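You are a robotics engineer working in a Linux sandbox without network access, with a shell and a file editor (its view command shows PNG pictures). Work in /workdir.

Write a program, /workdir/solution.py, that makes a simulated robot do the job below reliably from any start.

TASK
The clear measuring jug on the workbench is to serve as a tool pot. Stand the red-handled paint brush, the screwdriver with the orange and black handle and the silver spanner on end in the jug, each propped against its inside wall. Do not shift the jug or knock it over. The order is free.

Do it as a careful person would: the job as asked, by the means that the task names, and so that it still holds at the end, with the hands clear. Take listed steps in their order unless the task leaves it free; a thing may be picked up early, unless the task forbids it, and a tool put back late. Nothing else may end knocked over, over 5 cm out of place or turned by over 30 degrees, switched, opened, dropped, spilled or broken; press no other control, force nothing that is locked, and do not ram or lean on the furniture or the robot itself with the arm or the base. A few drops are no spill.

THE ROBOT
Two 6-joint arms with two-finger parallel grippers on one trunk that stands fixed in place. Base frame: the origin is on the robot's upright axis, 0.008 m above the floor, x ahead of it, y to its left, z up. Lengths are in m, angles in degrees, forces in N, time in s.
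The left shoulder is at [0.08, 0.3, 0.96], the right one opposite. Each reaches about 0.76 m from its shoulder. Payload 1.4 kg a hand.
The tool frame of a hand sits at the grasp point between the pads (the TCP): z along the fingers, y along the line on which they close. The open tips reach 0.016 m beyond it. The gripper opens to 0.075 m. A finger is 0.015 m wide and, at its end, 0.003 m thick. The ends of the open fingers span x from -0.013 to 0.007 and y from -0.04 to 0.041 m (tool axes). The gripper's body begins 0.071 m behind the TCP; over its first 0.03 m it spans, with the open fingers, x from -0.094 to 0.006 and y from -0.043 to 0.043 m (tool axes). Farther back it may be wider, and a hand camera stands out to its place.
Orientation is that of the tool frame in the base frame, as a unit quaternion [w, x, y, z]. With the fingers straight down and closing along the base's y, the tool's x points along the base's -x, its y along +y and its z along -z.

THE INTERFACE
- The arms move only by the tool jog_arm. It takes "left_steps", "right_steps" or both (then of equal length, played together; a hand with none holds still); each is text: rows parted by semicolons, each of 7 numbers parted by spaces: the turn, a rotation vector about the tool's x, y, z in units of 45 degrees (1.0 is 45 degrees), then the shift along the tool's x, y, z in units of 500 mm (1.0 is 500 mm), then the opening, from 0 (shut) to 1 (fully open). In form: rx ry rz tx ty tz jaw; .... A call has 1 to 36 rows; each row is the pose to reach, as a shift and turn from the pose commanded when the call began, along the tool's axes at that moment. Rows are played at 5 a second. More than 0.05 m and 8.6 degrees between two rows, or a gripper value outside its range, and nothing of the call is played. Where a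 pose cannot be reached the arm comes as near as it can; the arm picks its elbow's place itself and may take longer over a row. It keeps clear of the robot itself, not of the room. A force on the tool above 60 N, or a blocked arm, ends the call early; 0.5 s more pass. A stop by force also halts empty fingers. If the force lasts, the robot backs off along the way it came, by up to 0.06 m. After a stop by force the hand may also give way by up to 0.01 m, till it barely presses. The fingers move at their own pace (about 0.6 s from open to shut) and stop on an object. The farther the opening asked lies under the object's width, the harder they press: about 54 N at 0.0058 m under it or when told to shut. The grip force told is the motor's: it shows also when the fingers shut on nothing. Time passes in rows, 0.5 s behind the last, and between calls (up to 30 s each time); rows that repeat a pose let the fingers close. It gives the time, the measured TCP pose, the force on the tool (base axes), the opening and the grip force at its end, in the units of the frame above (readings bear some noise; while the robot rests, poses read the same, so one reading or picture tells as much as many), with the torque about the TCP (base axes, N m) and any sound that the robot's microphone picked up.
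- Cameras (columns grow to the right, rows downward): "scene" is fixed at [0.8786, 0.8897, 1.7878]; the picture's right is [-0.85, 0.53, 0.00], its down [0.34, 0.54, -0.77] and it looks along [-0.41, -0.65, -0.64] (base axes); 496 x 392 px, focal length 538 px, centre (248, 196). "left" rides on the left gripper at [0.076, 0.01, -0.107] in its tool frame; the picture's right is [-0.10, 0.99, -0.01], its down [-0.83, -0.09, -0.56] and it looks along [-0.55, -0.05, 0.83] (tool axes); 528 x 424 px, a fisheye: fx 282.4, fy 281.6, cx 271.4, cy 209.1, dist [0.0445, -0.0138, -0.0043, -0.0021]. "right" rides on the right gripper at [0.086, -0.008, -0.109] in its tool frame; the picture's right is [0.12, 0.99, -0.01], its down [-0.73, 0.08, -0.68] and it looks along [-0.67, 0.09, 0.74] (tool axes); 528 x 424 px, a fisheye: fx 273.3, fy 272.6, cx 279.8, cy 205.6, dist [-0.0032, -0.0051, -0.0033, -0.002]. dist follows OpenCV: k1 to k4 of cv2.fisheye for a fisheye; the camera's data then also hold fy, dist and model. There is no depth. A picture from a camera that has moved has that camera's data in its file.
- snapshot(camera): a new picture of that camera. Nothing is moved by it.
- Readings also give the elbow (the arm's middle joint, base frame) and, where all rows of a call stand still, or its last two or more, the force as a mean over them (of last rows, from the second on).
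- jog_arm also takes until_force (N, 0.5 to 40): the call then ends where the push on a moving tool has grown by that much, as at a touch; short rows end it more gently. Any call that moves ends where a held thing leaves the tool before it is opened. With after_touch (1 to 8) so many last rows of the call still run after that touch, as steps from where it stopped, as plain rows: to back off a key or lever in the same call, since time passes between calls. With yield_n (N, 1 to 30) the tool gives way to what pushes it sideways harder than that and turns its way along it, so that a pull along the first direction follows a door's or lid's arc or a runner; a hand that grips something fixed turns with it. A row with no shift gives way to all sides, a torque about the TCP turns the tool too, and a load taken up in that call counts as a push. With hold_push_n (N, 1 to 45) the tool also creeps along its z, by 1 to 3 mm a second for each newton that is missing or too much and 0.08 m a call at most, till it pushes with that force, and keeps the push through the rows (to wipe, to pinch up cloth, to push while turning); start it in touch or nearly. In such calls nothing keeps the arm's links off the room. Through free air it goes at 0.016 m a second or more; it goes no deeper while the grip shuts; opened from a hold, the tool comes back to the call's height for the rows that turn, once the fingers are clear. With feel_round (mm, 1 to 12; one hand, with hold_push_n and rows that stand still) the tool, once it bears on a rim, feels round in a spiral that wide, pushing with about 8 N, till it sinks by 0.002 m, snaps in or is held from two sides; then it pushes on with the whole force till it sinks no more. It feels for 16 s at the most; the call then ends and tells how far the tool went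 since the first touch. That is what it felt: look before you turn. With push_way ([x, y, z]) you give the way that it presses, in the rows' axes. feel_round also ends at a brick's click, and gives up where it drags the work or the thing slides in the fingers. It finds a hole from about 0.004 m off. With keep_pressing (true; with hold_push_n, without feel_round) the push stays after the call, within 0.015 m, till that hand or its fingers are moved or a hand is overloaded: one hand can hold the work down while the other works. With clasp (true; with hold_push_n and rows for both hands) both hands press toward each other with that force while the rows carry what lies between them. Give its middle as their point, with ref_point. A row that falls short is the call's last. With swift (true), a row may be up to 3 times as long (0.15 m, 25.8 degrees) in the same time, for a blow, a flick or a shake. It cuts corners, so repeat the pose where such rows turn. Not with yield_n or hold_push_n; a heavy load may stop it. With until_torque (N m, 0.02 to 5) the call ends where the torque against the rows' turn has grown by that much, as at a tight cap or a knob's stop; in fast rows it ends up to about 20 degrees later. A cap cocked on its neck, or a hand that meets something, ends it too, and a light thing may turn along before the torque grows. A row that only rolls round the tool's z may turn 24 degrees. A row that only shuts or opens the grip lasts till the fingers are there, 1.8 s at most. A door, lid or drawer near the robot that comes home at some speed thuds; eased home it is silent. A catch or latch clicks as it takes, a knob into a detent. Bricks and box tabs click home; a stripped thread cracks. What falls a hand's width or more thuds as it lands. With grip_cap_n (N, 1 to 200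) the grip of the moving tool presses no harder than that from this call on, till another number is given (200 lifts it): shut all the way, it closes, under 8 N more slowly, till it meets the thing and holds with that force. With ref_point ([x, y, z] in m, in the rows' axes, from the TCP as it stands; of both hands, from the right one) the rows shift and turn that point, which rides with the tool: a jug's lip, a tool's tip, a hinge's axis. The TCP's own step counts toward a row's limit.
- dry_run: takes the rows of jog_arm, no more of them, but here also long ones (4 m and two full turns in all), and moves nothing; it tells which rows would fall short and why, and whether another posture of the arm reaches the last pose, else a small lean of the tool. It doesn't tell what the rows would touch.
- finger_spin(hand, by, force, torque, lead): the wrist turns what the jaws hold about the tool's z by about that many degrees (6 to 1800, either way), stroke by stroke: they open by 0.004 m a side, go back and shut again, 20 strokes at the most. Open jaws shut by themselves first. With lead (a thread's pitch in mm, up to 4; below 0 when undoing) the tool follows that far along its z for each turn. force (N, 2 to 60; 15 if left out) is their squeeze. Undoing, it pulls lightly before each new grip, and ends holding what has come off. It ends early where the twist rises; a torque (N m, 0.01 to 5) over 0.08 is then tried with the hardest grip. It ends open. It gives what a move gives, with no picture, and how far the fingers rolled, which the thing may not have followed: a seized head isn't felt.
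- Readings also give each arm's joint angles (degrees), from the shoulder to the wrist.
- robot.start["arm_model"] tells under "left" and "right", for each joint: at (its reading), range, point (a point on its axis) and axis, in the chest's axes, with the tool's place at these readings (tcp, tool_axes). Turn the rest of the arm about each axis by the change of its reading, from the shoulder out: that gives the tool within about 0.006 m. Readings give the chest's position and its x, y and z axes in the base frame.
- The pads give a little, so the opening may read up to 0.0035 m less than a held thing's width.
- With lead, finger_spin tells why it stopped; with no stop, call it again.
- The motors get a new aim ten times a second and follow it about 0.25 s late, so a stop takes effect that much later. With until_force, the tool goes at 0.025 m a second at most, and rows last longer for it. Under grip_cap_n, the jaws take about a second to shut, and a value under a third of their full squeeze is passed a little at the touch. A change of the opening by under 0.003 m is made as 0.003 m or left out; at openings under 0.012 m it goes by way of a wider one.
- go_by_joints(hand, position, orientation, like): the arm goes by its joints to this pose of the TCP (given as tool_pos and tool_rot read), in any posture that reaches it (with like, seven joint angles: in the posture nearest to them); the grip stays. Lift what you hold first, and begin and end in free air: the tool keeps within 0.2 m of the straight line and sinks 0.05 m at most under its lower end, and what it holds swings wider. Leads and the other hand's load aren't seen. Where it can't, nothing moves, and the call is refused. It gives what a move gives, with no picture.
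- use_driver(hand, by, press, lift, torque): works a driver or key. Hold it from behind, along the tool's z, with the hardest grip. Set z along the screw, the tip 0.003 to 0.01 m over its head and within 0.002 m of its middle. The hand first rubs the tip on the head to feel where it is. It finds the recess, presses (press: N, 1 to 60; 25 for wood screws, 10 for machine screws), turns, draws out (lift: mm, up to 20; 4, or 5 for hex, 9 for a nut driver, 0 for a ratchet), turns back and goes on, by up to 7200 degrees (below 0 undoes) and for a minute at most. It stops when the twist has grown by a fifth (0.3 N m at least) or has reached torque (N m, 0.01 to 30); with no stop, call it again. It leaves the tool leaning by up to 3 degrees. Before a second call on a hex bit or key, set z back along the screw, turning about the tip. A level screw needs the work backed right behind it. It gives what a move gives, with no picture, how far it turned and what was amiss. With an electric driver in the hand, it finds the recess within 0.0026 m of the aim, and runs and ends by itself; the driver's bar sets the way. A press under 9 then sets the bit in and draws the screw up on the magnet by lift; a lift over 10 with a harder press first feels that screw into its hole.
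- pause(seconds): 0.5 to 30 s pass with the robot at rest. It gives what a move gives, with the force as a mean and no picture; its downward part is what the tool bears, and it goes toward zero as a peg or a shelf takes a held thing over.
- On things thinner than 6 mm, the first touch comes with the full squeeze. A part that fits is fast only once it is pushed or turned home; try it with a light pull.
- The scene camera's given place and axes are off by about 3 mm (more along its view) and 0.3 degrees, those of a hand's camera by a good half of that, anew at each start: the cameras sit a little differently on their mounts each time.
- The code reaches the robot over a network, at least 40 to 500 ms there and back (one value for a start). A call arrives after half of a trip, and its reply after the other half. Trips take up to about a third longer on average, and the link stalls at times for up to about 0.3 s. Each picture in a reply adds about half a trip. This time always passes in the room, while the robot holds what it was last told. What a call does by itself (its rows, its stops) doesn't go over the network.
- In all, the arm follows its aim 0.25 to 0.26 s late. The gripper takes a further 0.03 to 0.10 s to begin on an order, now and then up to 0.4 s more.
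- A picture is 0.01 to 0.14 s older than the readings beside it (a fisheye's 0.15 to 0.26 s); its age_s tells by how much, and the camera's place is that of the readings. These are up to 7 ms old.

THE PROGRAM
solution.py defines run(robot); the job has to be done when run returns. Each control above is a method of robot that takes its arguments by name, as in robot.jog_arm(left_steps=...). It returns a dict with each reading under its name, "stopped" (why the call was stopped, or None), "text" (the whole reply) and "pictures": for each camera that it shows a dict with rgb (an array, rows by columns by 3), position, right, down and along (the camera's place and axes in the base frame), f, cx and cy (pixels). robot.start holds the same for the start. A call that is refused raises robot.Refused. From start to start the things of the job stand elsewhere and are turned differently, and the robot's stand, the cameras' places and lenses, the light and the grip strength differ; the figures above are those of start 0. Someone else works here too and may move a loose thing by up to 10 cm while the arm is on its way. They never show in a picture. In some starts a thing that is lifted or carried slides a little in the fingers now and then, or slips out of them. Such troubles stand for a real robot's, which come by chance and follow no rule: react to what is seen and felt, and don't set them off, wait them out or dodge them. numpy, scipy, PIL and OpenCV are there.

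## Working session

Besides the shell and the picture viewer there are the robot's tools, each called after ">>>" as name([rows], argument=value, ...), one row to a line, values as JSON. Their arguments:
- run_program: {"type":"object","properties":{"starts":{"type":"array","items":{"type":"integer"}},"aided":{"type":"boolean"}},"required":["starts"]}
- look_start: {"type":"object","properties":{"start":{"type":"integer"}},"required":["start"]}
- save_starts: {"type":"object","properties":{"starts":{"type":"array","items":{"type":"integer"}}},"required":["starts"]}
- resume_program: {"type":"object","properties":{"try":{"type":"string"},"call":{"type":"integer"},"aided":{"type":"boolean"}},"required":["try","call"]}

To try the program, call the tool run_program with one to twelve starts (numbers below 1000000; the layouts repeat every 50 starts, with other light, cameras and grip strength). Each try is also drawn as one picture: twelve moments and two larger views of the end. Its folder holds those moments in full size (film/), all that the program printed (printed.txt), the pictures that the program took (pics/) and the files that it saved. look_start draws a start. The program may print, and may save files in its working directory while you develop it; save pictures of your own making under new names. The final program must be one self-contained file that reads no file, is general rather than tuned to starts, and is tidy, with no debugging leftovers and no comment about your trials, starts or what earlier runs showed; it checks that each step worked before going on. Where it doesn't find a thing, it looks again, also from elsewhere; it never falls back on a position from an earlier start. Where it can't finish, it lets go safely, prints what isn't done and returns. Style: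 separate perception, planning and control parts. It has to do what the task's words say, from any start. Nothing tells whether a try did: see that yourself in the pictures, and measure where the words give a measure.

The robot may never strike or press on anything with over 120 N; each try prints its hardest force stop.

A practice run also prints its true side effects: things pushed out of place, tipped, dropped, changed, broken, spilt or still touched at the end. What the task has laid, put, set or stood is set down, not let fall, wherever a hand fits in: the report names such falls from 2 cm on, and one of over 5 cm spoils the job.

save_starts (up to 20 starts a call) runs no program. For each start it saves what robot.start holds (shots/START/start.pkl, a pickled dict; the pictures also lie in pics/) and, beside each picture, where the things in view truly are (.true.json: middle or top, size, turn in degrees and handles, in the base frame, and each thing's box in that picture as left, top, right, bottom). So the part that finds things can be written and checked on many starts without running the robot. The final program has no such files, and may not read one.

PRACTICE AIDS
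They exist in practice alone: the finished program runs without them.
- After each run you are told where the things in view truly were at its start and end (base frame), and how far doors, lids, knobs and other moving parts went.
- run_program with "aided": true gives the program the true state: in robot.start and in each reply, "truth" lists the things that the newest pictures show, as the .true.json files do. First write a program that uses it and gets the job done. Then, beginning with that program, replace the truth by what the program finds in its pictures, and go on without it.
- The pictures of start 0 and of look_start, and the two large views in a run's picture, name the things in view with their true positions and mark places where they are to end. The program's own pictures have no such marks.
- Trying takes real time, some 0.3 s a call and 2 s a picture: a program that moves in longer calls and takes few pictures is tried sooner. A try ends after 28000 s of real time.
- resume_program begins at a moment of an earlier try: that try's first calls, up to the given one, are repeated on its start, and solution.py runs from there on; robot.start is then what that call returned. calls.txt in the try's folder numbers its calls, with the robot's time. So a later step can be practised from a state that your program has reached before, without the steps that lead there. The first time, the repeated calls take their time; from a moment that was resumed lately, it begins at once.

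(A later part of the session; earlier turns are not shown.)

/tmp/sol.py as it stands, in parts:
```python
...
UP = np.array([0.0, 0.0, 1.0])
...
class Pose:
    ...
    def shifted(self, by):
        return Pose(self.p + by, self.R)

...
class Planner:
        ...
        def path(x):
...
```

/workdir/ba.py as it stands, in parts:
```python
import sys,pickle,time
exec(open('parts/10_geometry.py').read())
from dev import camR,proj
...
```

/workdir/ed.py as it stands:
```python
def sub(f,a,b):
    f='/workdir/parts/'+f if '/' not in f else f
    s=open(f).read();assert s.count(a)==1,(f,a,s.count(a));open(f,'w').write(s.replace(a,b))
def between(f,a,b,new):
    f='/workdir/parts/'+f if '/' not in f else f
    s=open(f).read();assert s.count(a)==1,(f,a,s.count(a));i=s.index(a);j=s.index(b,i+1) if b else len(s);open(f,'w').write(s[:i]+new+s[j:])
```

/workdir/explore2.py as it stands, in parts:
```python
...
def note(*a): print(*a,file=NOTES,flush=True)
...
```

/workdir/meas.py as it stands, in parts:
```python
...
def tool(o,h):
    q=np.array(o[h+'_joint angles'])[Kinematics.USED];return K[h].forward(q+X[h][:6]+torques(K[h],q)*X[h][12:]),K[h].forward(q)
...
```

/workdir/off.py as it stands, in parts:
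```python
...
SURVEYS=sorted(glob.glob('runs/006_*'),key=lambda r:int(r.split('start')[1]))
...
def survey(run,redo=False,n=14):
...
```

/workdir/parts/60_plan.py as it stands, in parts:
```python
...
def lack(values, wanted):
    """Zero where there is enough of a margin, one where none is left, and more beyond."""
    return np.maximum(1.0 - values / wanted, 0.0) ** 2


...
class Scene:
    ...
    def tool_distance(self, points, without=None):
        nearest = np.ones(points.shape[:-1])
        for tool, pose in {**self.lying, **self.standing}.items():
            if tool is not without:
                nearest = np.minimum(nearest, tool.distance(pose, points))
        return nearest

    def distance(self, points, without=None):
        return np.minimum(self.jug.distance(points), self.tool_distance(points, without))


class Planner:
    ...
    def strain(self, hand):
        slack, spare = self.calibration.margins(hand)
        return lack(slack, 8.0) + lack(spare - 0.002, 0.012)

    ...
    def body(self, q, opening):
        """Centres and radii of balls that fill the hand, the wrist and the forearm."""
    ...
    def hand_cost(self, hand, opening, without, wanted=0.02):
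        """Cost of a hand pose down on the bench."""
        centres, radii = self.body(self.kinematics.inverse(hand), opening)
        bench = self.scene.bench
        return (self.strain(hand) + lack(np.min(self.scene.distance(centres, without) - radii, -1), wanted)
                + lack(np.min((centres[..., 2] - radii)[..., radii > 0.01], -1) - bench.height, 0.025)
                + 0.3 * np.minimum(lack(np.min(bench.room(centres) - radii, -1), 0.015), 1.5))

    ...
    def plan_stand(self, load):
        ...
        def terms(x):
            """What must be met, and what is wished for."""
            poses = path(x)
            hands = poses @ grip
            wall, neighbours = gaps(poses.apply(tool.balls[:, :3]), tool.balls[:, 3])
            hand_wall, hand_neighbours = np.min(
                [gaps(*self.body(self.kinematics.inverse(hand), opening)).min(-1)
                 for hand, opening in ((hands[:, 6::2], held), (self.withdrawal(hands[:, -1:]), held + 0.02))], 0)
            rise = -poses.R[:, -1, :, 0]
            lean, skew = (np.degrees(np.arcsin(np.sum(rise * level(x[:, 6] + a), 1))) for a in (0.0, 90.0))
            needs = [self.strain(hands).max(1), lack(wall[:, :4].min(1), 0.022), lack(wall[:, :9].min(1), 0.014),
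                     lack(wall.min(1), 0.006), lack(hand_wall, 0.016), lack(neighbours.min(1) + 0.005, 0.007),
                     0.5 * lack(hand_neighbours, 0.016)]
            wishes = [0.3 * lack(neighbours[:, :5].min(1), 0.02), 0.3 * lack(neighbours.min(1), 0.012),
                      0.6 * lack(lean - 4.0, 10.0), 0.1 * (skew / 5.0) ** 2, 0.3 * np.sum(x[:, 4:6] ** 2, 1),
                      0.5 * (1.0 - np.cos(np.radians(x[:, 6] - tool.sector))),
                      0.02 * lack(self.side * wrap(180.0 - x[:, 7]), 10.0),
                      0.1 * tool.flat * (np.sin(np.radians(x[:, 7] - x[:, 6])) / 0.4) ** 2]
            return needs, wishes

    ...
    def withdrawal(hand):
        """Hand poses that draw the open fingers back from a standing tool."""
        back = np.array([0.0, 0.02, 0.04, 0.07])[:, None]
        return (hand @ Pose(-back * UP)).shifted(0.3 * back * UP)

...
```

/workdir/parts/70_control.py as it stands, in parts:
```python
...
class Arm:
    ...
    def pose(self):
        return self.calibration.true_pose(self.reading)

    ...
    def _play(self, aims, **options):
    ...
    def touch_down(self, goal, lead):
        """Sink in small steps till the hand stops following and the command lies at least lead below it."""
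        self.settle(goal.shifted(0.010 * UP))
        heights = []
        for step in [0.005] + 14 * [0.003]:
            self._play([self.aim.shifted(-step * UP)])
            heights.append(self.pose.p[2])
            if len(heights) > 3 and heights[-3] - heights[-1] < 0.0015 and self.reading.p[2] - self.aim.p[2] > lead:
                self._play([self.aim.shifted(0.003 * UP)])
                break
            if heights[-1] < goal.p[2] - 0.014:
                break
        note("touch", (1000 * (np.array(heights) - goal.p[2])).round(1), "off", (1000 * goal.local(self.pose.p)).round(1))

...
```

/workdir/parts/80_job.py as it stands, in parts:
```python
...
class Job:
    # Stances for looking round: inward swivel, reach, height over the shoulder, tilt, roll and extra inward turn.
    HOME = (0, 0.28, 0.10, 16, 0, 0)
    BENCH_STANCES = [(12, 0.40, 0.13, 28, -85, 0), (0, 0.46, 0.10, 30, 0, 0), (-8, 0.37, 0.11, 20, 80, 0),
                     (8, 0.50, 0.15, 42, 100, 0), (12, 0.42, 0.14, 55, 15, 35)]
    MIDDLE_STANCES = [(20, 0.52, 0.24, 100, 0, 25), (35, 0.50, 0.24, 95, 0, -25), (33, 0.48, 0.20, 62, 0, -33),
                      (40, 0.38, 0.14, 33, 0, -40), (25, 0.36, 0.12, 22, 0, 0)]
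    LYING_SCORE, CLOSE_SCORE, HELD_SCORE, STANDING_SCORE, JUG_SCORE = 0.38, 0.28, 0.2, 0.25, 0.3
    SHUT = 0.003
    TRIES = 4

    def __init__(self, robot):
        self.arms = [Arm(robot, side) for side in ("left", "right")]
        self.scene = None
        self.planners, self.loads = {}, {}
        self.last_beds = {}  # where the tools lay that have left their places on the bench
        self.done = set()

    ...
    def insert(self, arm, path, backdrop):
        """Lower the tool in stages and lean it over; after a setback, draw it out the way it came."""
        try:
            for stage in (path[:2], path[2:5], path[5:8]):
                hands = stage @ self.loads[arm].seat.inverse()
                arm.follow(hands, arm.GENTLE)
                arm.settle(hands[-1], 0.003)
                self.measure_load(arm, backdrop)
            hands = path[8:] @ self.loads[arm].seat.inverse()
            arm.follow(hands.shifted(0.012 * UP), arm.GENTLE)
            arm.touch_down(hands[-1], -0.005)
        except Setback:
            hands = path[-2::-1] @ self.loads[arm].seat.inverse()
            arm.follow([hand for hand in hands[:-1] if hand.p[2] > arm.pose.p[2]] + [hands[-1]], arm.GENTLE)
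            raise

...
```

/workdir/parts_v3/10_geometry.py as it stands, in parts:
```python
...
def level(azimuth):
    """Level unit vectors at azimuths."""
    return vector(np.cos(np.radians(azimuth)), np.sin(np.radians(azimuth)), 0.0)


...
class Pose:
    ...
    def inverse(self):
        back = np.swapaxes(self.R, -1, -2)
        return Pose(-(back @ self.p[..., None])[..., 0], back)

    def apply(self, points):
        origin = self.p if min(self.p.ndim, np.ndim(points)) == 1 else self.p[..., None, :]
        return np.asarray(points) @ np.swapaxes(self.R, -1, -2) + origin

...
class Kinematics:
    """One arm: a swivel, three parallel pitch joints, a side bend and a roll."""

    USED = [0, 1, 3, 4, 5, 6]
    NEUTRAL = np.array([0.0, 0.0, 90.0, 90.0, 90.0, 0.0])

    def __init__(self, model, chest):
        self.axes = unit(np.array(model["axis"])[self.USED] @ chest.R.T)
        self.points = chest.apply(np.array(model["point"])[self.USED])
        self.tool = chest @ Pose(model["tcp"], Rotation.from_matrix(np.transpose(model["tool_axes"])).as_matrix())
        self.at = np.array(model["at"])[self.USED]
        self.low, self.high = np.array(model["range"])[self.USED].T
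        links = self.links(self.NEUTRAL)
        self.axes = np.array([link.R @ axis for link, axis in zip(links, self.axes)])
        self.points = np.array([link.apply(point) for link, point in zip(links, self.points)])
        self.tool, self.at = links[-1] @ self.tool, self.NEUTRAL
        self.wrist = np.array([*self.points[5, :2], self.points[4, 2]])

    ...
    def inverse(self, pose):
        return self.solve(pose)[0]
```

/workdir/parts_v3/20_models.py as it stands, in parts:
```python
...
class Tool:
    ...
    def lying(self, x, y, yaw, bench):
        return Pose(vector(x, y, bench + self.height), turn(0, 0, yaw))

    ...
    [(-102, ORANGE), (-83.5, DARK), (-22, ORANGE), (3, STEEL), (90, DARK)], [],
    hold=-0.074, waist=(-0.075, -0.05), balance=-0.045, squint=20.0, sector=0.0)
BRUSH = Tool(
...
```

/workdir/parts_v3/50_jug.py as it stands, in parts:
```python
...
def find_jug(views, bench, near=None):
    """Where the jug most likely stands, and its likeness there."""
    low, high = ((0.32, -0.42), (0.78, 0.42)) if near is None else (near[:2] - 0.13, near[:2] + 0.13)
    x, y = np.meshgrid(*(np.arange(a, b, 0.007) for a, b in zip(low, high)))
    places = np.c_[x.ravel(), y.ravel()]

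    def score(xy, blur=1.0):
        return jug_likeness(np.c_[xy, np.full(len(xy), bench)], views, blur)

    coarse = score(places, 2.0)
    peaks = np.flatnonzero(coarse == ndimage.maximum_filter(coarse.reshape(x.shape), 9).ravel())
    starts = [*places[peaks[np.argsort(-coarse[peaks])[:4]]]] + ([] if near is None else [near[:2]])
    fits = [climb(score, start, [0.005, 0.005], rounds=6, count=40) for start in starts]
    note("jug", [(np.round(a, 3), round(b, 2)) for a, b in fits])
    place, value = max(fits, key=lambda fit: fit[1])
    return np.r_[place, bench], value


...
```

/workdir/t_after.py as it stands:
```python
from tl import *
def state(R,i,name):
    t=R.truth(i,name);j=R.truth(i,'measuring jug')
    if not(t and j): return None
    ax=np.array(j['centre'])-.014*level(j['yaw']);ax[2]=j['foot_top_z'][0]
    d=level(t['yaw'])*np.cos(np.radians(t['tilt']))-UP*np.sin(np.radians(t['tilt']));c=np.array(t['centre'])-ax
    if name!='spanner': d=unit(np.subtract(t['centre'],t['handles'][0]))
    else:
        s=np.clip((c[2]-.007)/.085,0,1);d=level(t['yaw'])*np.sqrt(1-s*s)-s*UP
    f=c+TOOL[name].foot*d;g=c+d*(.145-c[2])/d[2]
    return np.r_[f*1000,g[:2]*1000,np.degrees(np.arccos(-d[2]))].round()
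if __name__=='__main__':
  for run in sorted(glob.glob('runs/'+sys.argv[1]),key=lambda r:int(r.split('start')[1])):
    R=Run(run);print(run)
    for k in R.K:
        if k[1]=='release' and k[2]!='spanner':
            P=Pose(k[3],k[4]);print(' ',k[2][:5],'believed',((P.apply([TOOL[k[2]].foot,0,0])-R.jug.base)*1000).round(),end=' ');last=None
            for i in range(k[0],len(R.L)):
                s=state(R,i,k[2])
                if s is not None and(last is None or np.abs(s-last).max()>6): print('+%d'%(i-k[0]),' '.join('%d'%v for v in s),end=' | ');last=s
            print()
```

```bash
cd /workdir && cat parts/40_find.py; cat build.sh devwrap.py ed.py; cat t_lay.py; ls runs | tail -30
```

```text
# =============================================================================
# Perception: the bench and the tools
# =============================================================================

def hues_of(colour):
    """How red, orange, dark and steel-grey colours are that are given relative to the bench's wood."""
    bright, red, yellow = np.moveaxis(colour, -1, 0)
    warmth = red + yellow
    return np.stack([ramp(red - 0.5 * yellow, 0.15, 0.55),
                     ramp(warmth, 0.08, 0.40) * ramp(red, 0.05, 0.22) * ramp(red - yellow, 0.75, 0.50),
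                     ramp(bright, -0.15, -0.80) * ramp(warmth, 0.10, -0.10),
                     ramp(warmth, 0.05, -0.35)], -1)


def tool_evidence(tool, poses, view):
    """For a batch of poses: how well each station stands out in its own colour, and whether it is in view."""
    spine = poses.apply(vector(tool.stations, 0.0, 0.0))
    across = unit(np.cross(poses.R[:, :, 0], poses.p - view.pose.p))
    share = np.einsum("ni,nij->nj", across, poses.R)
    half = np.hypot(share[:, 1:2] * tool.width, share[:, 2:] * tool.thickness)
    offsets = np.maximum(half[..., None] + [-0.0045, -0.002, 0.002, 0.005], 0.0)[:, :, None] * [[-1.0], [1.0]]
    values, seen = view.sample(view.hues, spine[:, :, None, None] + offsets[..., None] * across[:, None, None, None])
    values = np.take_along_axis(values, tool.hues[None, :, None, None, None], -1)[..., 0]
    contrast = values[..., :2].mean((2, 3)) - values[..., 2:].mean(3).max(2)
    return np.where(tool.solid, contrast, -np.maximum(contrast, 0.0)), seen.all((2, 3))


def likeness(tool, poses, views):
    """For a batch of poses: the tool's contrast, as a mean over its colours that needs all of them."""
    groups = (tool.hues[:, None] == np.unique(tool.hues)).astype(float)
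    total = count = 0.0
    for view in views:
        contrast, seen = tool_evidence(tool, poses, view)
        total, count = total + (contrast * seen) @ groups, count + seen @ groups
    merit, weight = np.arcsinh(5.0 * total / np.maximum(count, 1.0)), count / groups.sum(0)
    return np.sinh(np.mean(merit * weight, 1) / np.maximum(weight.mean(1), 0.4)) / 5.0


def crispness(tool, poses, view):
    return view.crispness(tool.outline(poses, view.pose.p))


class BenchMap:
    """The bench top as seen from above, put together from several views."""

    CELL = 0.0025

    def __init__(self, views, height, low=(0.22, -0.66), high=(0.86, 0.66)):
        self.views, self.height, self.low = views, height, np.array(low)
        x, y = np.meshgrid(*(np.arange(a, b, self.CELL) for a, b in zip(low, high)), indexing="ij")
        self.points = np.dstack([x, y, np.full_like(x, height)])
        layers = []
        for view in views:
            colour, seen = view.sample(view.colour, self.points)
            seen &= unit(view.pose.p - self.points)[..., 2] > 0.4
            layers.append(np.where(seen[..., None], colour, np.inf))
        self.layers = np.array(layers)
        self.count = np.isfinite(self.layers[..., 0]).sum(0)
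        self.colour = self.quantile(self.layers, 0.5)

    def quantile(self, layers, share):
        rank = np.round(share * np.maximum(self.count - 1, 0)).astype(int)
        return np.nan_to_num(np.take_along_axis(np.sort(layers, 0), rank[None, ..., None], 0)[0], posinf=0.0)

    def guesses(self, tool):
        """Places and yaws at which the map looks most like the tool."""
        hues = cv2.GaussianBlur(hues_of(self.colour), (0, 0), 1.0)
        margin = int(0.15 / self.CELL)
        rows, cols = self.count.shape
        padded = np.pad(np.moveaxis(hues, -1, 0), ((0, 0), (margin, margin), (margin, margin)))

        def at(hue, offset):
            i, j = margin + np.round(offset[:2] / self.CELL).astype(int)
            return padded[hue, i:i + rows, j:j + cols]

        best, yaws = np.full((rows, cols), -np.inf), np.zeros((rows, cols))
        for yaw in np.arange(0.0, 360.0, 4.0):
            along, across, parts = level(yaw), level(yaw + 90.0), {}
            for k in np.flatnonzero(tool.solid)[1::3]:
                middle, side, hue = tool.stations[k] * along, (tool.width[k] + 0.007) * across, tool.hues[k]
                parts.setdefault(hue, []).append(
                    at(hue, middle) - np.maximum(at(hue, middle + side), at(hue, middle - side)))
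            total = sum(np.arcsinh(5.0 * sum(part) / len(part)) for part in parts.values())
            yaws[total > best] = yaw
            best = np.maximum(best, total)
        peaks = np.nonzero(best == ndimage.maximum_filter(best, 15))
        top = tuple(index[np.argsort(-best[peaks])[:4]] for index in peaks)
        return np.c_[self.points[top][:, :2], yaws[top]]


def find_lying(tool, views, bench, expected=None):
    """The pose in which a tool most likely lies on the bench, and how well its colours and edges fit there."""
    bounds = {} if expected is None else {"low": expected.p[:2] - 0.25, "high": expected.p[:2] + 0.25}
    guesses = [tool.lying(*guess, bench) for guess in BenchMap(views, bench + tool.height, **bounds).guesses(tool)]
    fits = []
    for guess in guesses + ([expected] if expected else []):
        shown = [tool_evidence(tool, guess[None], view)[1].mean() for view in views]
        sharp = [unit(view.pose.p - guess.p)[2] / np.linalg.norm(view.pose.p - guess.p) for view in views]
        best_views = [views[k] for k in np.argsort(-np.multiply(shown, sharp))[:3]]
        x = climb(lambda x: likeness(tool, nudged(guess, x), best_views), np.zeros(3), [0.004, 0.004, 2.0], 6, 40)[0]
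        for flip in (0.0, 180.0) if len(set(tool.hues)) == 1 else (0.0,):
            fits.append(sharpen(tool, nudged(guess, x + [0.0, 0.0, flip]), best_views, 0.024, 0.001))
    pose, value = max(fits, key=lambda fit: fit[1])
    note("find", tool.name, pose.p, azimuth_of(pose.R[:, 0]).round(1), np.round([b for a, b in fits], 2))
    keep("fit", tool.name, pose.p, pose.R, value, [v.call for v in views])
    return pose, value


def nudged(pose, x):
    """A lying tool's pose moved along it, across it and round the upright."""
    return pose @ Pose(vector(x[..., 0], x[..., 1], 0.0), turn(0, 0, x[..., 2]))


def sharpen(tool, rough, views, along, across):
    """Fit a lying tool's edges within about so far along and across a rough pose. Gives the pose and its score."""
    def score(x):
        return np.mean([crispness(tool, nudged(rough, x), view) for view in views], 0)

    starts = [[a, b, 0.0] for a in np.linspace(-along, along, 25) for b in np.linspace(-across, across, 9)]
    x, value = climb(score, starts, [0.002, 0.001, 0.8], 6, 40)
    return nudged(rough, x), value + 0.5 * likeness(tool, nudged(rough, x[None]), views)[0]


def find_held(tool, seat, own, other=None):
    """The tool's pose between the fingers, where it may have slid and swung, and how well its edges fit there.

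    own is a view from the hand that holds it, other one from the other hand, whose calibration may differ a little.
    """
    def seats(x):
        return Pose(x[..., :3] + PADS, turn(0.0, x[..., 3], x[..., 4])) @ seat.shifted(-PADS)

    def score(x):
        value = crispness(tool, own.hand @ seats(x), own)
        if other:
            value = value + 0.7 * crispness(tool, (own.hand @ seats(x)).shifted(x[:, 5:] @ other.pose.R[:, :2].T), other)
        return value - 0.01 * np.sum(np.hypot(x / [0.008, 0.002, 0.004, 12.0, 2.0, 0.003, 0.003], 0.5) - 0.5, 1)

    starts = [[slide, 0.0, depth, swing, 0.0, 0.0, 0.0] for slide in np.linspace(-0.024, 0.024, 17)
              for depth in (-0.004, 0.0, 0.004) for swing in range(-44, 45, 2)]
    spread = [0.002, 0.0007, 0.002, 2.0, 0.7, 0.003, 0.003]
    x, value = max((climb(score, start, spread, 10, 120) for start in (starts, np.zeros(7))), key=lambda fit: fit[1])
    note("held", tool.name, (x * [1000, 1000, 1000, 1, 1, 1000, 1000]).round(1), round(value, 2), crispness(tool, own.hand @ seats(x[None]), own))
    keep("fit", tool.name, (own.hand @ seats(x)).p, (own.hand @ seats(x)).R, value, [v.call for v in (own, other) if v])
    return seats(x), value


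def find_standing(tool, jug, views, expected=None):
    """The pose in which a tool most likely stands in the jug, and how well its colours and edges fit there."""
    def poses(x):
        foot = jug.floor + vector(x[..., 0], x[..., 1], x[..., 5])
        return tool.standing(foot, jug.mouth + vector(x[..., 2], x[..., 3], 0.0) - foot, x[..., 4])

    def score(x):
        beyond = np.maximum(np.hypot(x[:, [0, 2]], x[:, [1, 3]]) - [0.047, 0.058], 0.0)
        return (np.mean([crispness(tool, poses(x), view) for view in views], 0) + 0.5 * likeness(tool, poses(x), views)
                - 0.01 * np.sum((np.c_[beyond, x[:, 5]] / 0.005) ** 2, 1))

    feet = [(x, y) for x in np.linspace(-0.045, 0.045, 11) for y in np.linspace(-0.045, 0.045, 11)
            if np.hypot(x, y) < 0.048]
    starts = np.array([[*foot, *(0.055 - tool.height) * level(a)[:2], a, 0.0] for a in range(0, 360, 6) for foot in feet])
    sides = sorted(((side, score(side)) for side in np.split(starts, 12)), key=lambda side: -side[1].max())
    groups = [side[np.argsort(-values)[:8]] for side, values in sides[:4]]
    if expected is not None:
        foot = tool.foot_at(expected) - jug.floor
        gate = foot + (Jug.HEIGHT - Jug.FLOOR) * expected.R[:, 0] / expected.R[2, 0]
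        groups.append([*foot[:2], *gate[:2], azimuth_of(expected.R[:, 2]), 0.0])
    fits = [climb(score, group, [0.005, 0.005, 0.004, 0.004, 25.0, 0.003], 10, 90) for group in groups]
    x, value = max(fits, key=lambda fit: fit[1])
    note("standing", tool.name, x.round(3), np.round([b for a, b in fits], 2))
    keep("fit", tool.name, poses(x).p, poses(x).R, value, [v.call for v in views])
    return poses(x), value


def wood_colour(views, bench):
    """The commonest colour at the bench's height, as one camera shows it."""
    chart = BenchMap(views, bench)
    colours = chart.colour[chart.count >= 3]
    colours = colours[colours[:, 1:].sum(1) > np.quantile(colours[:, 1:].sum(1), 0.35)]
    mode = np.median(colours, 0)
    for _ in range(8):
        mode = np.median(colours[np.linalg.norm(colours[:, 1:] - mode[1:], axis=1) < 0.07], 0)
    return mode


class Bench:
    """The bench top's height, its outline and the clutter on it."""

    CLUTTER_HEIGHT = 0.045

    def __init__(self, views, height, known):
        """known gives the distance of points from the things that do not count as clutter."""
        chart = BenchMap(views, height)
        self.height, self.low = height, chart.low
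        wood = (chart.quantile(chart.layers[..., 1:].sum(-1, keepdims=True), 0.3)[..., 0] > -0.09) & (chart.count > 1)
        patches = ndimage.label(ndimage.binary_opening(wood, np.ones((9, 9))))[0]
        sizes = np.bincount(patches.ravel(), minlength=2)
        wide = (patches > 0) & (sizes[patches] > 0.25 * sizes[1:].max()) | (known(chart.points) < -0.014)
        top = np.zeros(wood.shape, np.uint8)
        cv2.fillConvexPoly(top, cv2.convexHull(np.argwhere(wide)[:, ::-1].astype(np.int32)), 1)
        self._inside = chart.CELL * (ndimage.distance_transform_edt(top) - ndimage.distance_transform_edt(1 - top))
        odd = np.abs(ndimage.gaussian_filter(chart.colour[..., 1:].sum(-1), 1.0) + 0.01) > 0.125
        clutter = odd & (self._inside > 0.03) & (known(chart.points) > 0.0)
        self._room = chart.CELL * (ndimage.distance_transform_edt(~clutter) - ndimage.distance_transform_edt(clutter))

    def _look_up(self, table, points):
        cells = np.clip((points[..., :2] - self.low) / BenchMap.CELL + 0.5, 0, np.array(table.shape) - 1).astype(int)
        return table[cells[..., 0], cells[..., 1]]

    def inside(self, points):
        """How far points lie within the top's outline."""
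        return self._look_up(self._inside, points)

    def room(self, points):
        """Distance from the clutter."""
        above = np.maximum(points[..., 2] - self.height - self.CLUTTER_HEIGHT, 0.0)
        beside = self._look_up(self._room, points)
        return np.where(above > 0.0, np.sqrt(np.maximum(beside, 0.0) ** 2 + above ** 2), beside)
#!/bin/bash
# build.sh [final | main.py]
cd /workdir
if [ "$1" = final ]; then cat parts/*.py | python -c "
import sys,re
sys.stdout.write(''.join(l for l in sys.stdin if not re.match(r'\s*(note|keep)\(',l)))" > solution.py
else cat parts/*.py $1 devwrap.py > solution.py; fi
python -m py_compile solution.py && wc -l solution.py


_run = run


def run(robot):
    import pickle, time, io, contextlib, traceback
    log = [("start", {}, robot.start)]

    class Recorder:
        start, Refused = robot.start, robot.Refused

        def __getattr__(self, name):
            def call(**kw):
                out = getattr(robot, name)(**kw)
                log.append((name, kw, out))
                return out
            return call
    notes = open("notes.txt", "w")
    np.set_printoptions(precision=4, suppress=True, linewidth=200)
    globals()["note"] = lambda *a: print("[%d]" % (len(log) - 1), *a, file=notes, flush=True)
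    kept = []
    globals()["keep"] = lambda *a: kept.append((len(log) - 1, *a))
    _look = Arm.look

    def look(self):
        view = _look(self)
        view.call = self.call = len(log) - 1
        return view
    Arm.look = look
    t = time.process_time()
    try:
        _run(Recorder())
    finally:
        note("cpu", time.process_time() - t)
        pickle.dump(log, open("log.pkl", "wb"))
        pickle.dump(kept, open("kept.pkl", "wb"))
def sub(f,a,b):
    f='/workdir/parts/'+f if '/' not in f else f
    s=open(f).read();assert s.count(a)==1,(f,a,s.count(a));open(f,'w').write(s.replace(a,b))
def between(f,a,b,new):
    f='/workdir/parts/'+f if '/' not in f else f
    s=open(f).read();assert s.count(a)==1,(f,a,s.count(a));i=s.index(a);j=s.index(b,i+1) if b else len(s);open(f,'w').write(s[:i]+new+s[j:])
# planner over all known layouts, from truth, with and without displaced tools
from t_plan import *
from dump import truth
from multiprocessing import Pool
s=survey(SURVEYS[0])
for c in s.C.values(): c.adopt(np.eye(16)[3]*float(sys.argv[1]))
class FB:
    def __init__(s,z,x0): s.height=z;s.x0=x0
    def inside(s,p): return p[...,0]-s.x0
    def room(s,p): return np.ones(p.shape[:-1])
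def one(a):
    n,move=a;T=truth(n);j=T['measuring jug'];z=j['foot_top_z'][0];rng=np.random.default_rng(n+move*100)
    jug=Jug([*(np.array(j['centre'])-.014*level(j['yaw']))[:2],z],j['yaw']);ly={}
    for t in TOOLS:
        if NAME[t.name] not in T: continue
        e=T[NAME[t.name]];ly[t]=t.lying(*e['centre'][:2],e['yaw'],z)
    sc=Scene(FB(z,min(p.apply(t.balls[:,:3])[:,0].min() for t,p in ly.items())-.03),jug,ly);res=[]
    for tool in list(ly):
        if move:
            while True:
                p=sc.lying[tool].shifted(.08*level(rng.uniform(0,360)));P=p.apply(tool.balls[:,:3])
                if sc.distance(P,tool).min()>.03 and sc.bench.inside(P).min()>0: sc.lying[tool]=p;break
        pls=[Planner(s.C[h],sc) for h in HANDS];out=[];p0=sc.lying[tool]
        for k in range(5):
            pls.sort(key=lambda pl:np.linalg.norm(pl.pivot-sc.lying[tool].p));cs=[]
            for f,pl in [(f,pl) for f in (Planner.plan_take,Planner.plan_shift,Planner.plan_rake) for pl in pls]:
                c,p=f(pl,tool);cs.append(c)
                if c<pl.WORKABLE: out.append('%s%s%s %.2f'%(type(p).__name__,'1' if isinstance(p,Rake) and abs(p.grip.R[2,1])>.05 else '','' if pl is pls[0] else '*',c));break
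            else: out.append('FAIL %s'%np.round(cs,1));break
            if isinstance(p,Take): break
            sc.lying[tool]=p.goal if isinstance(p,Shift) else sc.lying[tool].shifted(p.pull*(1-.008/np.linalg.norm(p.pull)))
        del sc.lying[tool]
        c2,path=pl.plan_stand(Load(tool,(p.grip if isinstance(p,Take) else grip_pose(tool,tool.hold,12,0)).inverse()));sc.standing[tool]=path[-1]
        if (not move and(any('Rake' in o for o in out) or c>.3)) or 'FAIL' in out[-1] or c2>.4 or len(out)>3: res.append('%d/%d %s %s yaw %d %s stand %.2f'%(n,move,tool.name,p0.p[:2],azimuth_of(p0.R[:,0]),out,c2))
    return res
if __name__=='__main__':
    for r in Pool(2).map(one,[(n,m) for m in eval(sys.argv[2]) for n in range(40)]):
        for l in r: print(l)
009_start10
009_start2
009_start5
009_start6
009_start7
009_start8
010_start3
011_start10
011_start13
011_start21
011_start3
011_start35
011_start39
012_start14
012_start19
012_start2
012_start27
012_start3
012_start33
012_start35
012_start5
013_start0
014_start11
014_start12
014_start15
014_start16
014_start17
014_start18
014_start19
014_start27
```

```bash
cd /workdir && cp -r parts parts_v4 && cat t_plan.py | head -60; cat tl.py; cat t_tr.py t_touch2.py t_fin.py
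```

```text
from off import *
def scene_of(s):
    f=s.run+'/scene.pkl'
    if not os.path.exists(f):
        b=find_jug(s.V,s.z)[0];pickle.dump((b,find_handle(b,s.V),[find_lying(t,s.V,s.z)[0] for t in TOOLS]),open(f,'wb'))
    b,h,P=pickle.load(open(f,'rb'));tools=dict(zip(TOOLS,P))
    known=lambda p:np.min([t.distance(q,p+t.height*UP)-.012-t.height for t,q in tools.items()]+[np.linalg.norm(p-b,axis=-1)-.08],0)
    return Scene(Bench(s.V,s.z,known),Jug(b,h),tools)
if __name__=='__main__':
  ims=[]
  for r in SURVEYS:
    s=survey(r);sc=scene_of(s);B=sc.bench
    im=np.dstack([(B._room<0)*200,(B._inside>0)*70,(B._inside>0)*70]).astype(np.uint8)
    def draw(pts,col):
        for p in pts: cv2.circle(im,tuple(((p[:2]-B.low)/.0025).round().astype(int)[::-1].tolist()),1,col,-1)
    draw(sc.jug.base+.058*level(np.arange(0,360,10.)),(255,255,255))
    for tool in TOOLS:
        pl=Planner(s.C['left' if tool is SPANNER else 'right'],sc);t0=time.time();out=[]
        draw(sc.lying[tool].apply(tool.balls[:,:3]),(255,255,0))
        for k in range(4):
            for f in (pl.plan_take,pl.plan_shift,pl.plan_rake):
                c,p=f(tool);out.append('%s %.2f'%(type(p).__name__,c))
                if c<pl.WORKABLE: break
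            else: out.append('FAIL');break
            if isinstance(p,Take): break
            sc.lying[tool]=p.goal if isinstance(p,Shift) else sc.lying[tool].shifted(p.pull*(1-.008/np.linalg.norm(p.pull)))
            draw(sc.lying[tool].apply(tool.balls[:,:3]),(0,255,0) if isinstance(p,Shift) else (80,120,255))
        len(out)>1 and print(r,tool.name,out,'%.1fs'%(time.time()-t0));t0=time.time()
        del sc.lying[tool];c,path=pl.plan_stand(Load(tool,(p.grip if isinstance(p,Take) else grip_pose(tool,tool.hold,12,0)).inverse()))
        sc.standing[tool]=path[-1]
    ims.append(im[::-1,::-1].copy())
  mont(ims,'pics/c.png',4,.7)
# tl.py glob [v]: compact timeline of a run
from show import *
import re
def frame(R):
    T={}
    for n,kw,o in R.L[:[k[0] for k in R.K if k[1]=="cal"][-1]+1]:
        for t in o.get('truth',[]): T[t['name']]=t
    F=[k for k in R.K if k[1]=='fit'][:3]
    a=np.array([T[NAME[k[2]]]['centre'] for k in F]);b=np.array([k[3] for k in F]);ca,cb=a.mean(0),b.mean(0)
    z=((b-cb)[:,0]+1j*(b-cb)[:,1])@((a-ca)[:,0]-1j*(a-ca)[:,1]);Q=turn(0,0,np.degrees(np.angle(z)))
    return Pose(cb-Q@ca,Q),T
def true_axis(R,F,i,name):
    t=R.truth(i,name)
    if t is None: return None
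    c=F.apply(t['centre']);return c,unit(c-F.apply(t['handles'][0])) if name!='spanner' else F.R@unit(level(t['yaw'])*np.cos(np.radians(t['tilt']))-UP*np.sin(np.radians(t['tilt'])))
if __name__=='__main__':
  for run in sorted(glob.glob('runs/'+sys.argv[1]),key=lambda r:int(r.split('start')[1])):
    R=Run(run);print('==',run);ev=[];aided='truth' in R.L[0][2]
    pat=sys.argv[2] if len(sys.argv)>2 else 'held|SETBACK|stopped|thud'
    for l in open(run+'/notes.txt'):
        m=re.match(r'\[(\d+)\] (.*)',l)
        if m and re.search(pat,l): ev.append((int(m[1]),re.sub(' +',' ',m[2])[:150]))
    if aided:
        F,T=frame(R);j=T['measuring jug']
        for i in range(len(R.L)):
            t=R.truth(i,'measuring jug')
            if t and (np.abs(np.subtract(t['centre'],j['centre'])).max()>.0015 or t['tilt']!=j['tilt']): ev.append((i,'JUG %s tilt %d'%((1000*np.subtract(t['centre'],j['centre'])).round(),t['tilt'])));j=t
        for k in R.K:
            if k[1]=='release':
                t=R.truth(k[0],k[2])
                if t: ev.append((k[0],'release %s foot over floor %.0f, centre err %s'%(k[2],1000*(t['foot_top_z'][0]-j['foot_top_z'][0]-.007),(1000*(k[3]-F.apply(t['centre']))).round())))
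    for i,s in sorted(ev,key=lambda e:e[0]): print(i,s)
from tl import *
R=Run('runs/'+sys.argv[1]);F,T=frame(R);name=sys.argv[2]
j=T['measuring jug'];jb=F.apply(np.array(j['centre'])-.014*level(j['yaw']));jb[2]=R.z
for i in range(int(sys.argv[3]),int(sys.argv[4])):
    a=true_axis(R,F,i,name)
    if a: c,d=a;t=TOOL[name];print(i,'foot',(1000*(c+t.foot*d-jb)).round(),'hold',(1000*(c+t.hold*d-jb)).round())
import re,glob,sys,numpy as np
for run in sorted(glob.glob('runs/'+sys.argv[1]),key=lambda r:int(r.split('start')[1])):
    N=open(run+'/notes.txt').readlines();print('==',run[5:])
    for i,l in enumerate(N):
        if '] touch' in l:
            h=np.array(re.search(r'touch \[(.*?)\]',l)[1].split(),float)
            rows=[x for x in N[max(i-len(h)-2,0):i]]
            lag=[float(re.search(r'lag \[(.*?)\]',x)[1].split()[2]) for x in rows if 'lag' in x]
            z=[float(re.search(r' \[(.*?)\] lag',x)[1].split()[2]) for x in rows if 'lag' in x]
            nxt=[x for x in N[i:i+4] if 'lag' in x][0];w=float(re.search(r' w (\S+)',nxt)[1]);w0=float(re.search(r' w (\S+)',rows[-1])[1])
            z2=float(re.search(r' \[(.*?)\] lag',nxt)[1].split()[2])
            kind='jug' if z[-1]>.95 else 'pick' if w<w0-.003 else 'lay' if w>w0+.003 else 'rake'
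            if kind in sys.argv[2]: print(l.split()[0],kind,' '.join('%.0f/%.0f'%(1000*(a-z[-2])+h[-1],b) for a,b in zip(z,lag)),'| %.0f'%(1000*(z2-z[-2])+h[-1]),'w%.0f'%(1000*w))
# final state of each tool: foot (r, az), gate (r, az), lean; screwdriver also at release
from t_after import *
def fmt(s,name):
    if s is None: return '?'
    return 'f(%d,%d) g%d@%d L%d'%(s[0],s[1],np.hypot(s[3],s[4]),np.degrees(np.arctan2(s[4],s[3])),s[5])
for run in sorted(glob.glob('runs/'+sys.argv[1]),key=lambda r:int(r.split('start')[1])):
    R=Run(run);out=[]
    for k in R.K:
        if k[1]=='release':
            S=[s for s in (state(R,i,k[2]) for i in range(k[0],len(R.L))) if s is not None]
            if S: out.append(k[2][:2]+' '+('%s > %s > '%(fmt(S[0],k[2]),fmt(S[min(3,len(S)-1)],k[2])) if k[2]=='screwdriver' else 'L%d > '%S[0][5])+fmt(S[-1],k[2]))
    print(run[5:].replace('start',''),' | '.join(out))
```

```bash
cd /workdir && OMP_NUM_THREADS=1 python t_touch2.py '014_*' jug 2>&1 | cut -c1-220 | head -70
```

```text
== 014_start11
[95] jug 10/2 9/-2 7/-3 5/-4 2/-4 2/-7 2/-10 2/-7 | 1 w52
[148] jug 11/12 9/9 9/7 8/5 6/4 2/4 1/2 1/-0 1/2 | 1 w50
[222] jug 9/1 6/-1 4/-2 1/-1 0/-4 0/-6 0/-4 | 1 w38
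== 014_start12
[101] jug 12/4 10/0 6/1 3/1 2/-1 2/-4 2/-1 | 2 w53
[150] jug 11/-2 5/-1 4/-3 4/-6 4/-9 4/-6 | 4 w50
== 014_start15
[92] jug 10/3 9/-1 6/-1 2/0 2/-3 2/-6 2/-3 | 2 w52
[152] jug 10/9 10/4 9/2 9/-2 5/-0 3/-2 2/-3 1/-6 1/-8 1/-5 | 1 w50
[235] jug 10/6 9/2 8/-0 5/-0 3/-1 3/-4 3/-7 3/-4 | 3 w38
== 014_start16
[148] jug 9/8 10/3 6/3 5/2 3/0 3/-2 3/-6 3/-3 | 4 w53
[199] jug 8/10 8/5 8/3 7/0 5/0 4/-2 4/-5 4/-3 | 5 w50
[282] jug 9/8 7/5 5/4 3/3 2/1 2/-1 1/-4 1/-1 | 1 w38
== 014_start17
[115] jug 9/2 8/-2 4/-1 1/-1 1/-4 1/-7 1/-4 | 1 w53
[165] jug 10/7 9/2 7/2 5/1 2/0 1/-2 1/-4 1/-2 | -1 w50
[276] jug 10/9 11/4 9/2 5/3 3/2 0/2 -3/3 -3/0 -4/-3 -4/0 | -4 w38
== 014_start18
[95] jug 9/5 10/-0 7/-0 2/2 2/-1 2/-4 2/-1 | 2 w52
[157] jug 8/9 8/4 8/1 7/-1 5/-2 2/-2 0/-3 -0/-6 -1/-8 -1/-5 | -1 w50
[233] jug 11/-1 5/-1 3/-1 0/-2 -0/-4 -0/-7 -0/-4 | 0 w38
== 014_start19
[102] jug 10/3 9/-1 3/2 2/0 2/-4 2/-0 | 2 w52
[155] jug 9/15 10/8 8/8 7/6 4/6 4/3 3/1 3/3 | 3 w50
[202] jug 9/4 5/3 1/3 -0/2 -1/-1 -1/-3 -1/-0 | -2 w38
== 014_start27
[125] jug 10/1 10/-4 5/-2 1/-1 1/-4 0/-7 0/-4 | 0 w53
[204] jug 8/19 9/12 12/7 14/2 14/-1 14/2 | 14 w50
[321] jug 8/18 10/11 8/10 6/9 7/5 6/3 6/6 | 6 w38
```

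```bash
cd /workdir && cat > /tmp/e1.py <<'EOF'
import sys; sys.path.insert(0,'/workdir')
from ed import *
# E
sub('70_control.py','''            heights.append(self.pose.p[2])
            if len(heights) > 3 and heights[-3] - heights[-1] < 0.0015 and self.reading.p[2] - self.aim.p[2] > lead:
                self._play([self.aim.shifted(0.003 * UP)])
                break
            if heights[-1] < goal.p[2] - 0.014:
                break
        note("touch", (1000 * (np.array(heights) - goal.p[2])).round(1),''','''            heights.append(self.pose.p[2] - goal.p[2])
            stalled = len(heights) > 3 and abs(heights[-3] - heights[-1]) < 0.0015
            if stalled and self.reading.p[2] - self.aim.p[2] > lead + np.clip(heights[-1] - 0.003, 0.0, 0.012):
                self._play([self.aim.shifted(0.003 * UP)])
                break
            if heights[-1] < -0.014:
                break
        note("touch", (1000 * np.array(heights)).round(1),''')
sub('70_control.py','''"""Sink in small steps till the hand stops following and the command lies at least lead below it."""''',
'''"""Sink in small steps till the hand stops and the command lies lead below it, or more if it stops early."""''')
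sub('80_job.py','hands.shifted(0.012 * UP)','hands.shifted(0.018 * UP)')
EOF
python /tmp/e1.py; cat off.py | head -50; OMP_NUM_THREADS=1 python -c "
from t_plan import *
s=survey(SURVEYS[0]);k=s.C['left'].kinematics;print(k.low,k.high);k=s.C['right'].kinematics;print(k.low,k.high)"
```

```text
# offline helpers: load recorded surveys (runs/006_start*) as calibrated views
import glob,pickle,os,sys,time,types
_m=types.ModuleType('sol');sys.modules['sol']=_m
_src=''.join(open(f).read() for f in sorted(glob.glob('/workdir/parts/*.py')));open('/tmp/sol.py','w').write(_src)
exec(compile(_src,'/tmp/sol.py','exec'),_m.__dict__)
_m.note=lambda *a:None;_m.keep=lambda *a:None
globals().update({k:v for k,v in _m.__dict__.items() if not k.startswith('__')});sol=_m
from mont import mont
HANDS=('left','right')
np.set_printoptions(precision=3,suppress=True,linewidth=170)
SURVEYS=sorted(glob.glob('runs/006_*'),key=lambda r:int(r.split('start')[1]))
def cals(st):
    chest=Pose(st['chest position'],np.transpose(st['chest axes']));C={}
    for h in HANDS:
        k=Kinematics(st['arm_model'][h],chest);q=st[h+'_tool_rot']
        rest=Pose(st[h+'_tool_pos'],Rotation.from_quat([*q[1:],q[0]]).as_matrix());C[h]=Calibration(k,rest,rest.inverse()@camera_pose(st['pictures'][h]))
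    return C
def survey(run,redo=False,n=14):
    L=pickle.load(open(run+'/log.pkl','rb'));st=L[0][2];C=cals(st);V=[];last=st;T={};S=None
    for i,(name,kw,o) in enumerate(L):
        for t in o.get('truth',[]): T.setdefault(t['name'],t)
        if name=='snapshot':
            c=kw['camera']
            if c=='scene': S=View(o['pictures'][c])
            else: V.append(View(o['pictures'][c],C[c],last[c+'_grip_width']));V[-1].side=c;V[-1].call=i
        elif 'time' in o: last=o
    if not T:
        from dump import truth
        s=int(run.split('start')[1])%50
        if s<40: T=truth(s)
    f=run+'/cal.pkl'
    if redo or not os.path.exists(f):
        z=calibrate(V[:n],list(C.values()));pickle.dump((z,[c.values for c in C.values()]),open(f,'wb'))
    z,vals=pickle.load(open(f,'rb'))
    for c,v in zip(C.values(),vals):
        c.adopt(np.r_[v,0,0,0][:16])
        if len(v)==13: c.shift=np.zeros(3)
    for v in V: v.relocate()
    if redo or not os.path.exists(run+'/wood.pkl'): pickle.dump({h:wood_colour([v for v in V[:n] if v.side==h],z) for h in HANDS},open(run+'/wood.pkl','wb'))
    W=pickle.load(open(run+'/wood.pkl','rb'))
    for v in V: v.colour-=W[v.side]
    return types.SimpleNamespace(V=V,C=C,z=z,T=T,S=S,L=L,run=run,W=W)
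NAME={'paint brush':'paint brush','screwdriver':'cross screwdriver','spanner':'spanner'}
[-148.  -88.    2.  -88.    2. -118.] [173. 118. 175.  88. 178. 118.]
[-148.  -88.    2.  -88.    2. -118.] [173. 118. 175.  88. 178. 118.]
```

```bash
cd /workdir && for r in 11 15; do grep -n "reach\|stand spanner" runs/014_start$r/notes.txt | cut -c1-330; done; cat show.py | head -50
```

```text
231:[198] stand spanner [-0.003  0.022 -0.003  0.026  0.01   0.012 99.204 98.917] [0.   0.   0.   0.   0.18 0.   0.  ] [0.   0.01 0.12 0.   0.   0.03 0.   0.  ]
264:[225] SETBACK spanner the left arm was stopped (out of reach)
235:[206] stand spanner [ -0.004   0.021   0.001   0.025   0.029   0.009 102.858 103.771] [0.  0.  0.  0.  0.1 0.  0. ] [0.   0.01 0.1  0.   0.   0.02 0.   0.  ]
242:[210] stand spanner [ -0.006   0.021  -0.002   0.024  -0.002  -0.045 102.416 102.866] [0.  0.  0.  0.  0.2 0.  0. ] [0.   0.02 0.11 0.   0.   0.02 0.   0.  ]
276:[238] SETBACK spanner the left arm was stopped (out of reach)
# show.py run calls [scale]: overlays of kept fits on their pictures
from off import *
class Run:
    def __init__(s,run):
        s.run=run;s.L=L=pickle.load(open(run+'/log.pkl','rb'));s.K=pickle.load(open(run+'/kept.pkl','rb'));s.C=cals(L[0][2])
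        k=[k for k in s.K if k[1]=='cal'][-1];s.z=k[2];s.W=dict(zip(HANDS,k[4]))
        for c,v in zip(s.C.values(),k[3]):
            c.adopt(np.r_[v,0,0,0][:16])
            if len(v)==13: c.shift=np.zeros(3)
        s.jug=Jug([k for k in s.K if k[1]=='jug'][-1][2])
    def view(s,i):
        c=s.L[i][1]['camera'];last=[o for n,_,o in s.L[:i] if n!='snapshot'][-1]
        v=View(s.L[i][2]['pictures'][c],s.C[c],last[c+'_grip_width']);v.colour-=s.W[c];v.call=i;v.side=c;return v
    def truth(s,i,name):
        for t in s.L[i][2].get('truth',[]):
            if t['name']==NAME.get(name,name): return t
TOOL={t.name:t for t in TOOLS}
def big(v): return cv2.resize(v.rgb,None,fx=2,fy=2,interpolation=cv2.INTER_CUBIC)
def dots(im,v,P,c=(0,255,255),r=2):
    for p in v.project(P).reshape(-1,2): cv2.circle(im,tuple((p*2+.5).round().astype(int).tolist()),r,c,-1)
def overlay(v,tool,pose,text='',im=None,jug=None):
    im=big(v) if im is None else im
    if tool: dots(im,v,tool.outline(pose[None],v.pose.p)[0,::2].mean(1))
    if jug:
        for h in (0,.145): dots(im,v,jug.base+h*UP+Jug.radius(h)*level(np.arange(0,360,15.)),(0,255,0))
    cv2.putText(im,text,(10,40),0,1.3,(255,255,0),2);return im
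if __name__=='__main__':
    R=Run(glob.glob('runs/'+sys.argv[1])[-1]);ims=[];calls=eval(sys.argv[2]);done=set()
    for c in calls:
        for k in R.K:
            if k[1]=='fit' and k[0]==c and len(k[6])<5:
                for i in k[6]: ims.append(overlay(R.view(i),TOOL[k[2]],Pose(k[3],k[4]),'%d %s %.2f'%(i,k[2],k[5]),jug=R.jug));done.add(c)
        if c not in done and R.L[c][0]=='snapshot': ims.append(overlay(R.view(c),None,None,str(c),jug=R.jug))
    mont(ims,'pics/a.png',4,float(sys.argv[3]) if len(sys.argv)>3 else .45)
```

```bash
cd /workdir && cat > /tmp/e2.py <<'EOF'
import sys; sys.path.insert(0,'/workdir')
from ed import *
# A
sub('10_geometry.py','''        self.low, self.high = np.array(model["range"])[self.USED].T
''','''        self.low, self.high = np.array(model["range"], float)[self.USED].T
        self.low[4], self.high[4] = self.BEND_RANGE
''')
sub('10_geometry.py','''90.0, 90.0, 90.0, 0.0])
''','''90.0, 90.0, 90.0, 0.0])
    BEND_RANGE = (12.0, 168.0)  # beyond it the roll lines up with the pitch joints
''')
sub('60_plan.py','''            hands = poses @ grip
''','''            hands = poses @ grip
            leaving = self.withdrawal(hands[:, -1:])
''')
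sub('60_plan.py','(self.withdrawal(hands[:, -1:]), held + 0.02))], 0)','(leaving, held + 0.02))], 0)')
sub('60_plan.py','''                     0.5 * lack(hand_neighbours, 0.016)]''','''                     0.5 * lack(hand_neighbours, 0.016), 0.5 * self.strain(leaving).max(1)]''')
# C
between('60_plan.py','''        """Cost of a hand pose down on the bench."""''','''                + lack(np.min((centres[..., 2] - radii)''','''        """Cost of a hand pose down on the bench, and of the way down to it past the jug's rim."""
        centres, radii = self.body(self.kinematics.inverse(hand), opening)
        bench, jug = self.scene.bench, self.scene.jug
        passing = centres + np.clip(jug.mouth[2] - 0.008 - centres[..., 2:], 0.0, self.HOVER) * UP
        return (self.strain(hand) + lack(np.min(self.scene.tool_distance(centres, without) - radii, -1), wanted)
                + lack(np.min(jug.distance(passing) - radii, -1) - 0.005, max(wanted, 0.02))
''')
sub('20_models.py','waist=(-0.075, -0.05)','waist=(-0.075, -0.008)')
# B
sub('50_jug.py','''    place, value = max(fits, key=lambda fit: fit[1])
''','''    place, value = max(fits, key=lambda fit: fit[1] + 0.15 * (near is not None and np.hypot(*fit[0] - near[:2]) < 0.01))
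''')
sub('80_job.py','TRIES = 4','TRIES = 6')
sub('./t_lay.py','''                p=sc.lying[tool].shifted(.08*level(rng.uniform(0,360)));P=p.apply(tool.balls[:,:3])
                if sc.distance(P,tool).min()>.03 and''','''                p=sc.lying[tool].shifted(rng.uniform(.05,.1)*level(rng.uniform(0,360)));P=p.apply(tool.balls[:,:3])
                if (sc.distance(P,tool)-tool.balls[:,3]).min()>.012 and np.hypot(*(P-jug.base)[:,:2].T).min()>.05 and''')
EOF
python /tmp/e2.py; time OMP_NUM_THREADS=1 python t_lay.py 0 '[0,1,2,3]'
```

```text
3/0 paint brush [ 0.683 -0.218] yaw 92 ['Rake1 0.26', 'Take 0.00'] stand 0.01
5/0 screwdriver [ 0.459 -0.266] yaw -91 ['Take 0.80'] stand 0.00
13/0 paint brush [ 0.573 -0.227] yaw 103 ['Take 0.49'] stand 0.01
14/0 paint brush [ 0.491 -0.197] yaw -115 ['Take 0.49'] stand 0.01
21/0 paint brush [ 0.664 -0.179] yaw -82 ['Rake1 0.20', 'Take 0.02'] stand 0.01
21/0 spanner [0.656 0.284] yaw -78 ['Rake 0.10', 'Take 0.03'] stand 0.15
23/0 paint brush [ 0.523 -0.364] yaw 115 ['Take 1.00'] stand 0.00
27/0 spanner [0.639 0.23 ] yaw -113 ['Rake 0.01', 'Shift 0.00', 'Take 0.00'] stand 0.15
31/0 spanner [0.518 0.267] yaw -129 ['Take 0.95'] stand 0.17
32/0 paint brush [ 0.512 -0.212] yaw -62 ['Take 0.60'] stand 0.01
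33/0 paint brush [ 0.539 -0.261] yaw -106 ['Take 0.43'] stand 0.01
35/0 spanner [0.502 0.26 ] yaw -130 ['Take 0.51'] stand 0.19
39/0 paint brush [ 0.669 -0.158] yaw 123 ['Rake1 0.19', 'Shift 0.00', 'Take 0.00'] stand 0.01
3/1 paint brush [ 0.721 -0.263] yaw 92 ['FAIL [ 30.4 675.9  12.  121.8   1.5 131.6]'] stand 0.00
21/1 spanner [0.677 0.207] yaw -78 ['FAIL [ 10.7 468.    5.4 131.6   1.2  60.5]'] stand 0.23
39/1 paint brush [ 0.72  -0.132] yaw 123 ['FAIL [ 74.8 442.7  12.4  59.    2.  140.4]'] stand 0.00
3/2 paint brush [ 0.726 -0.268] yaw 92 ['FAIL [ 33.2 704.9  13.3 135.2   1.7 149.5]'] stand 0.00
27/2 paint brush [ 0.716 -0.247] yaw 83 ['FAIL [ 18.7 558.5   8.4 227.5   1.   70.8]'] stand 0.00
3/3 paint brush [ 0.754 -0.161] yaw 92 ['FAIL [ 51.3 498.5  29.4 165.6   4.6  49.4]'] stand 0.00
21/3 spanner [0.719 0.239] yaw -78 ['FAIL [ 39.3 666.6  23.3 224.1   3.9 113.4]'] stand 0.23
39/3 paint brush [ 0.729 -0.234] yaw 123 ['FAIL [ 79.4 695.1   8.5  71.1   1.4 574.5]'] stand 0.00
real	2m24.991s
user	4m12.700s
sys	0m14.235s
```

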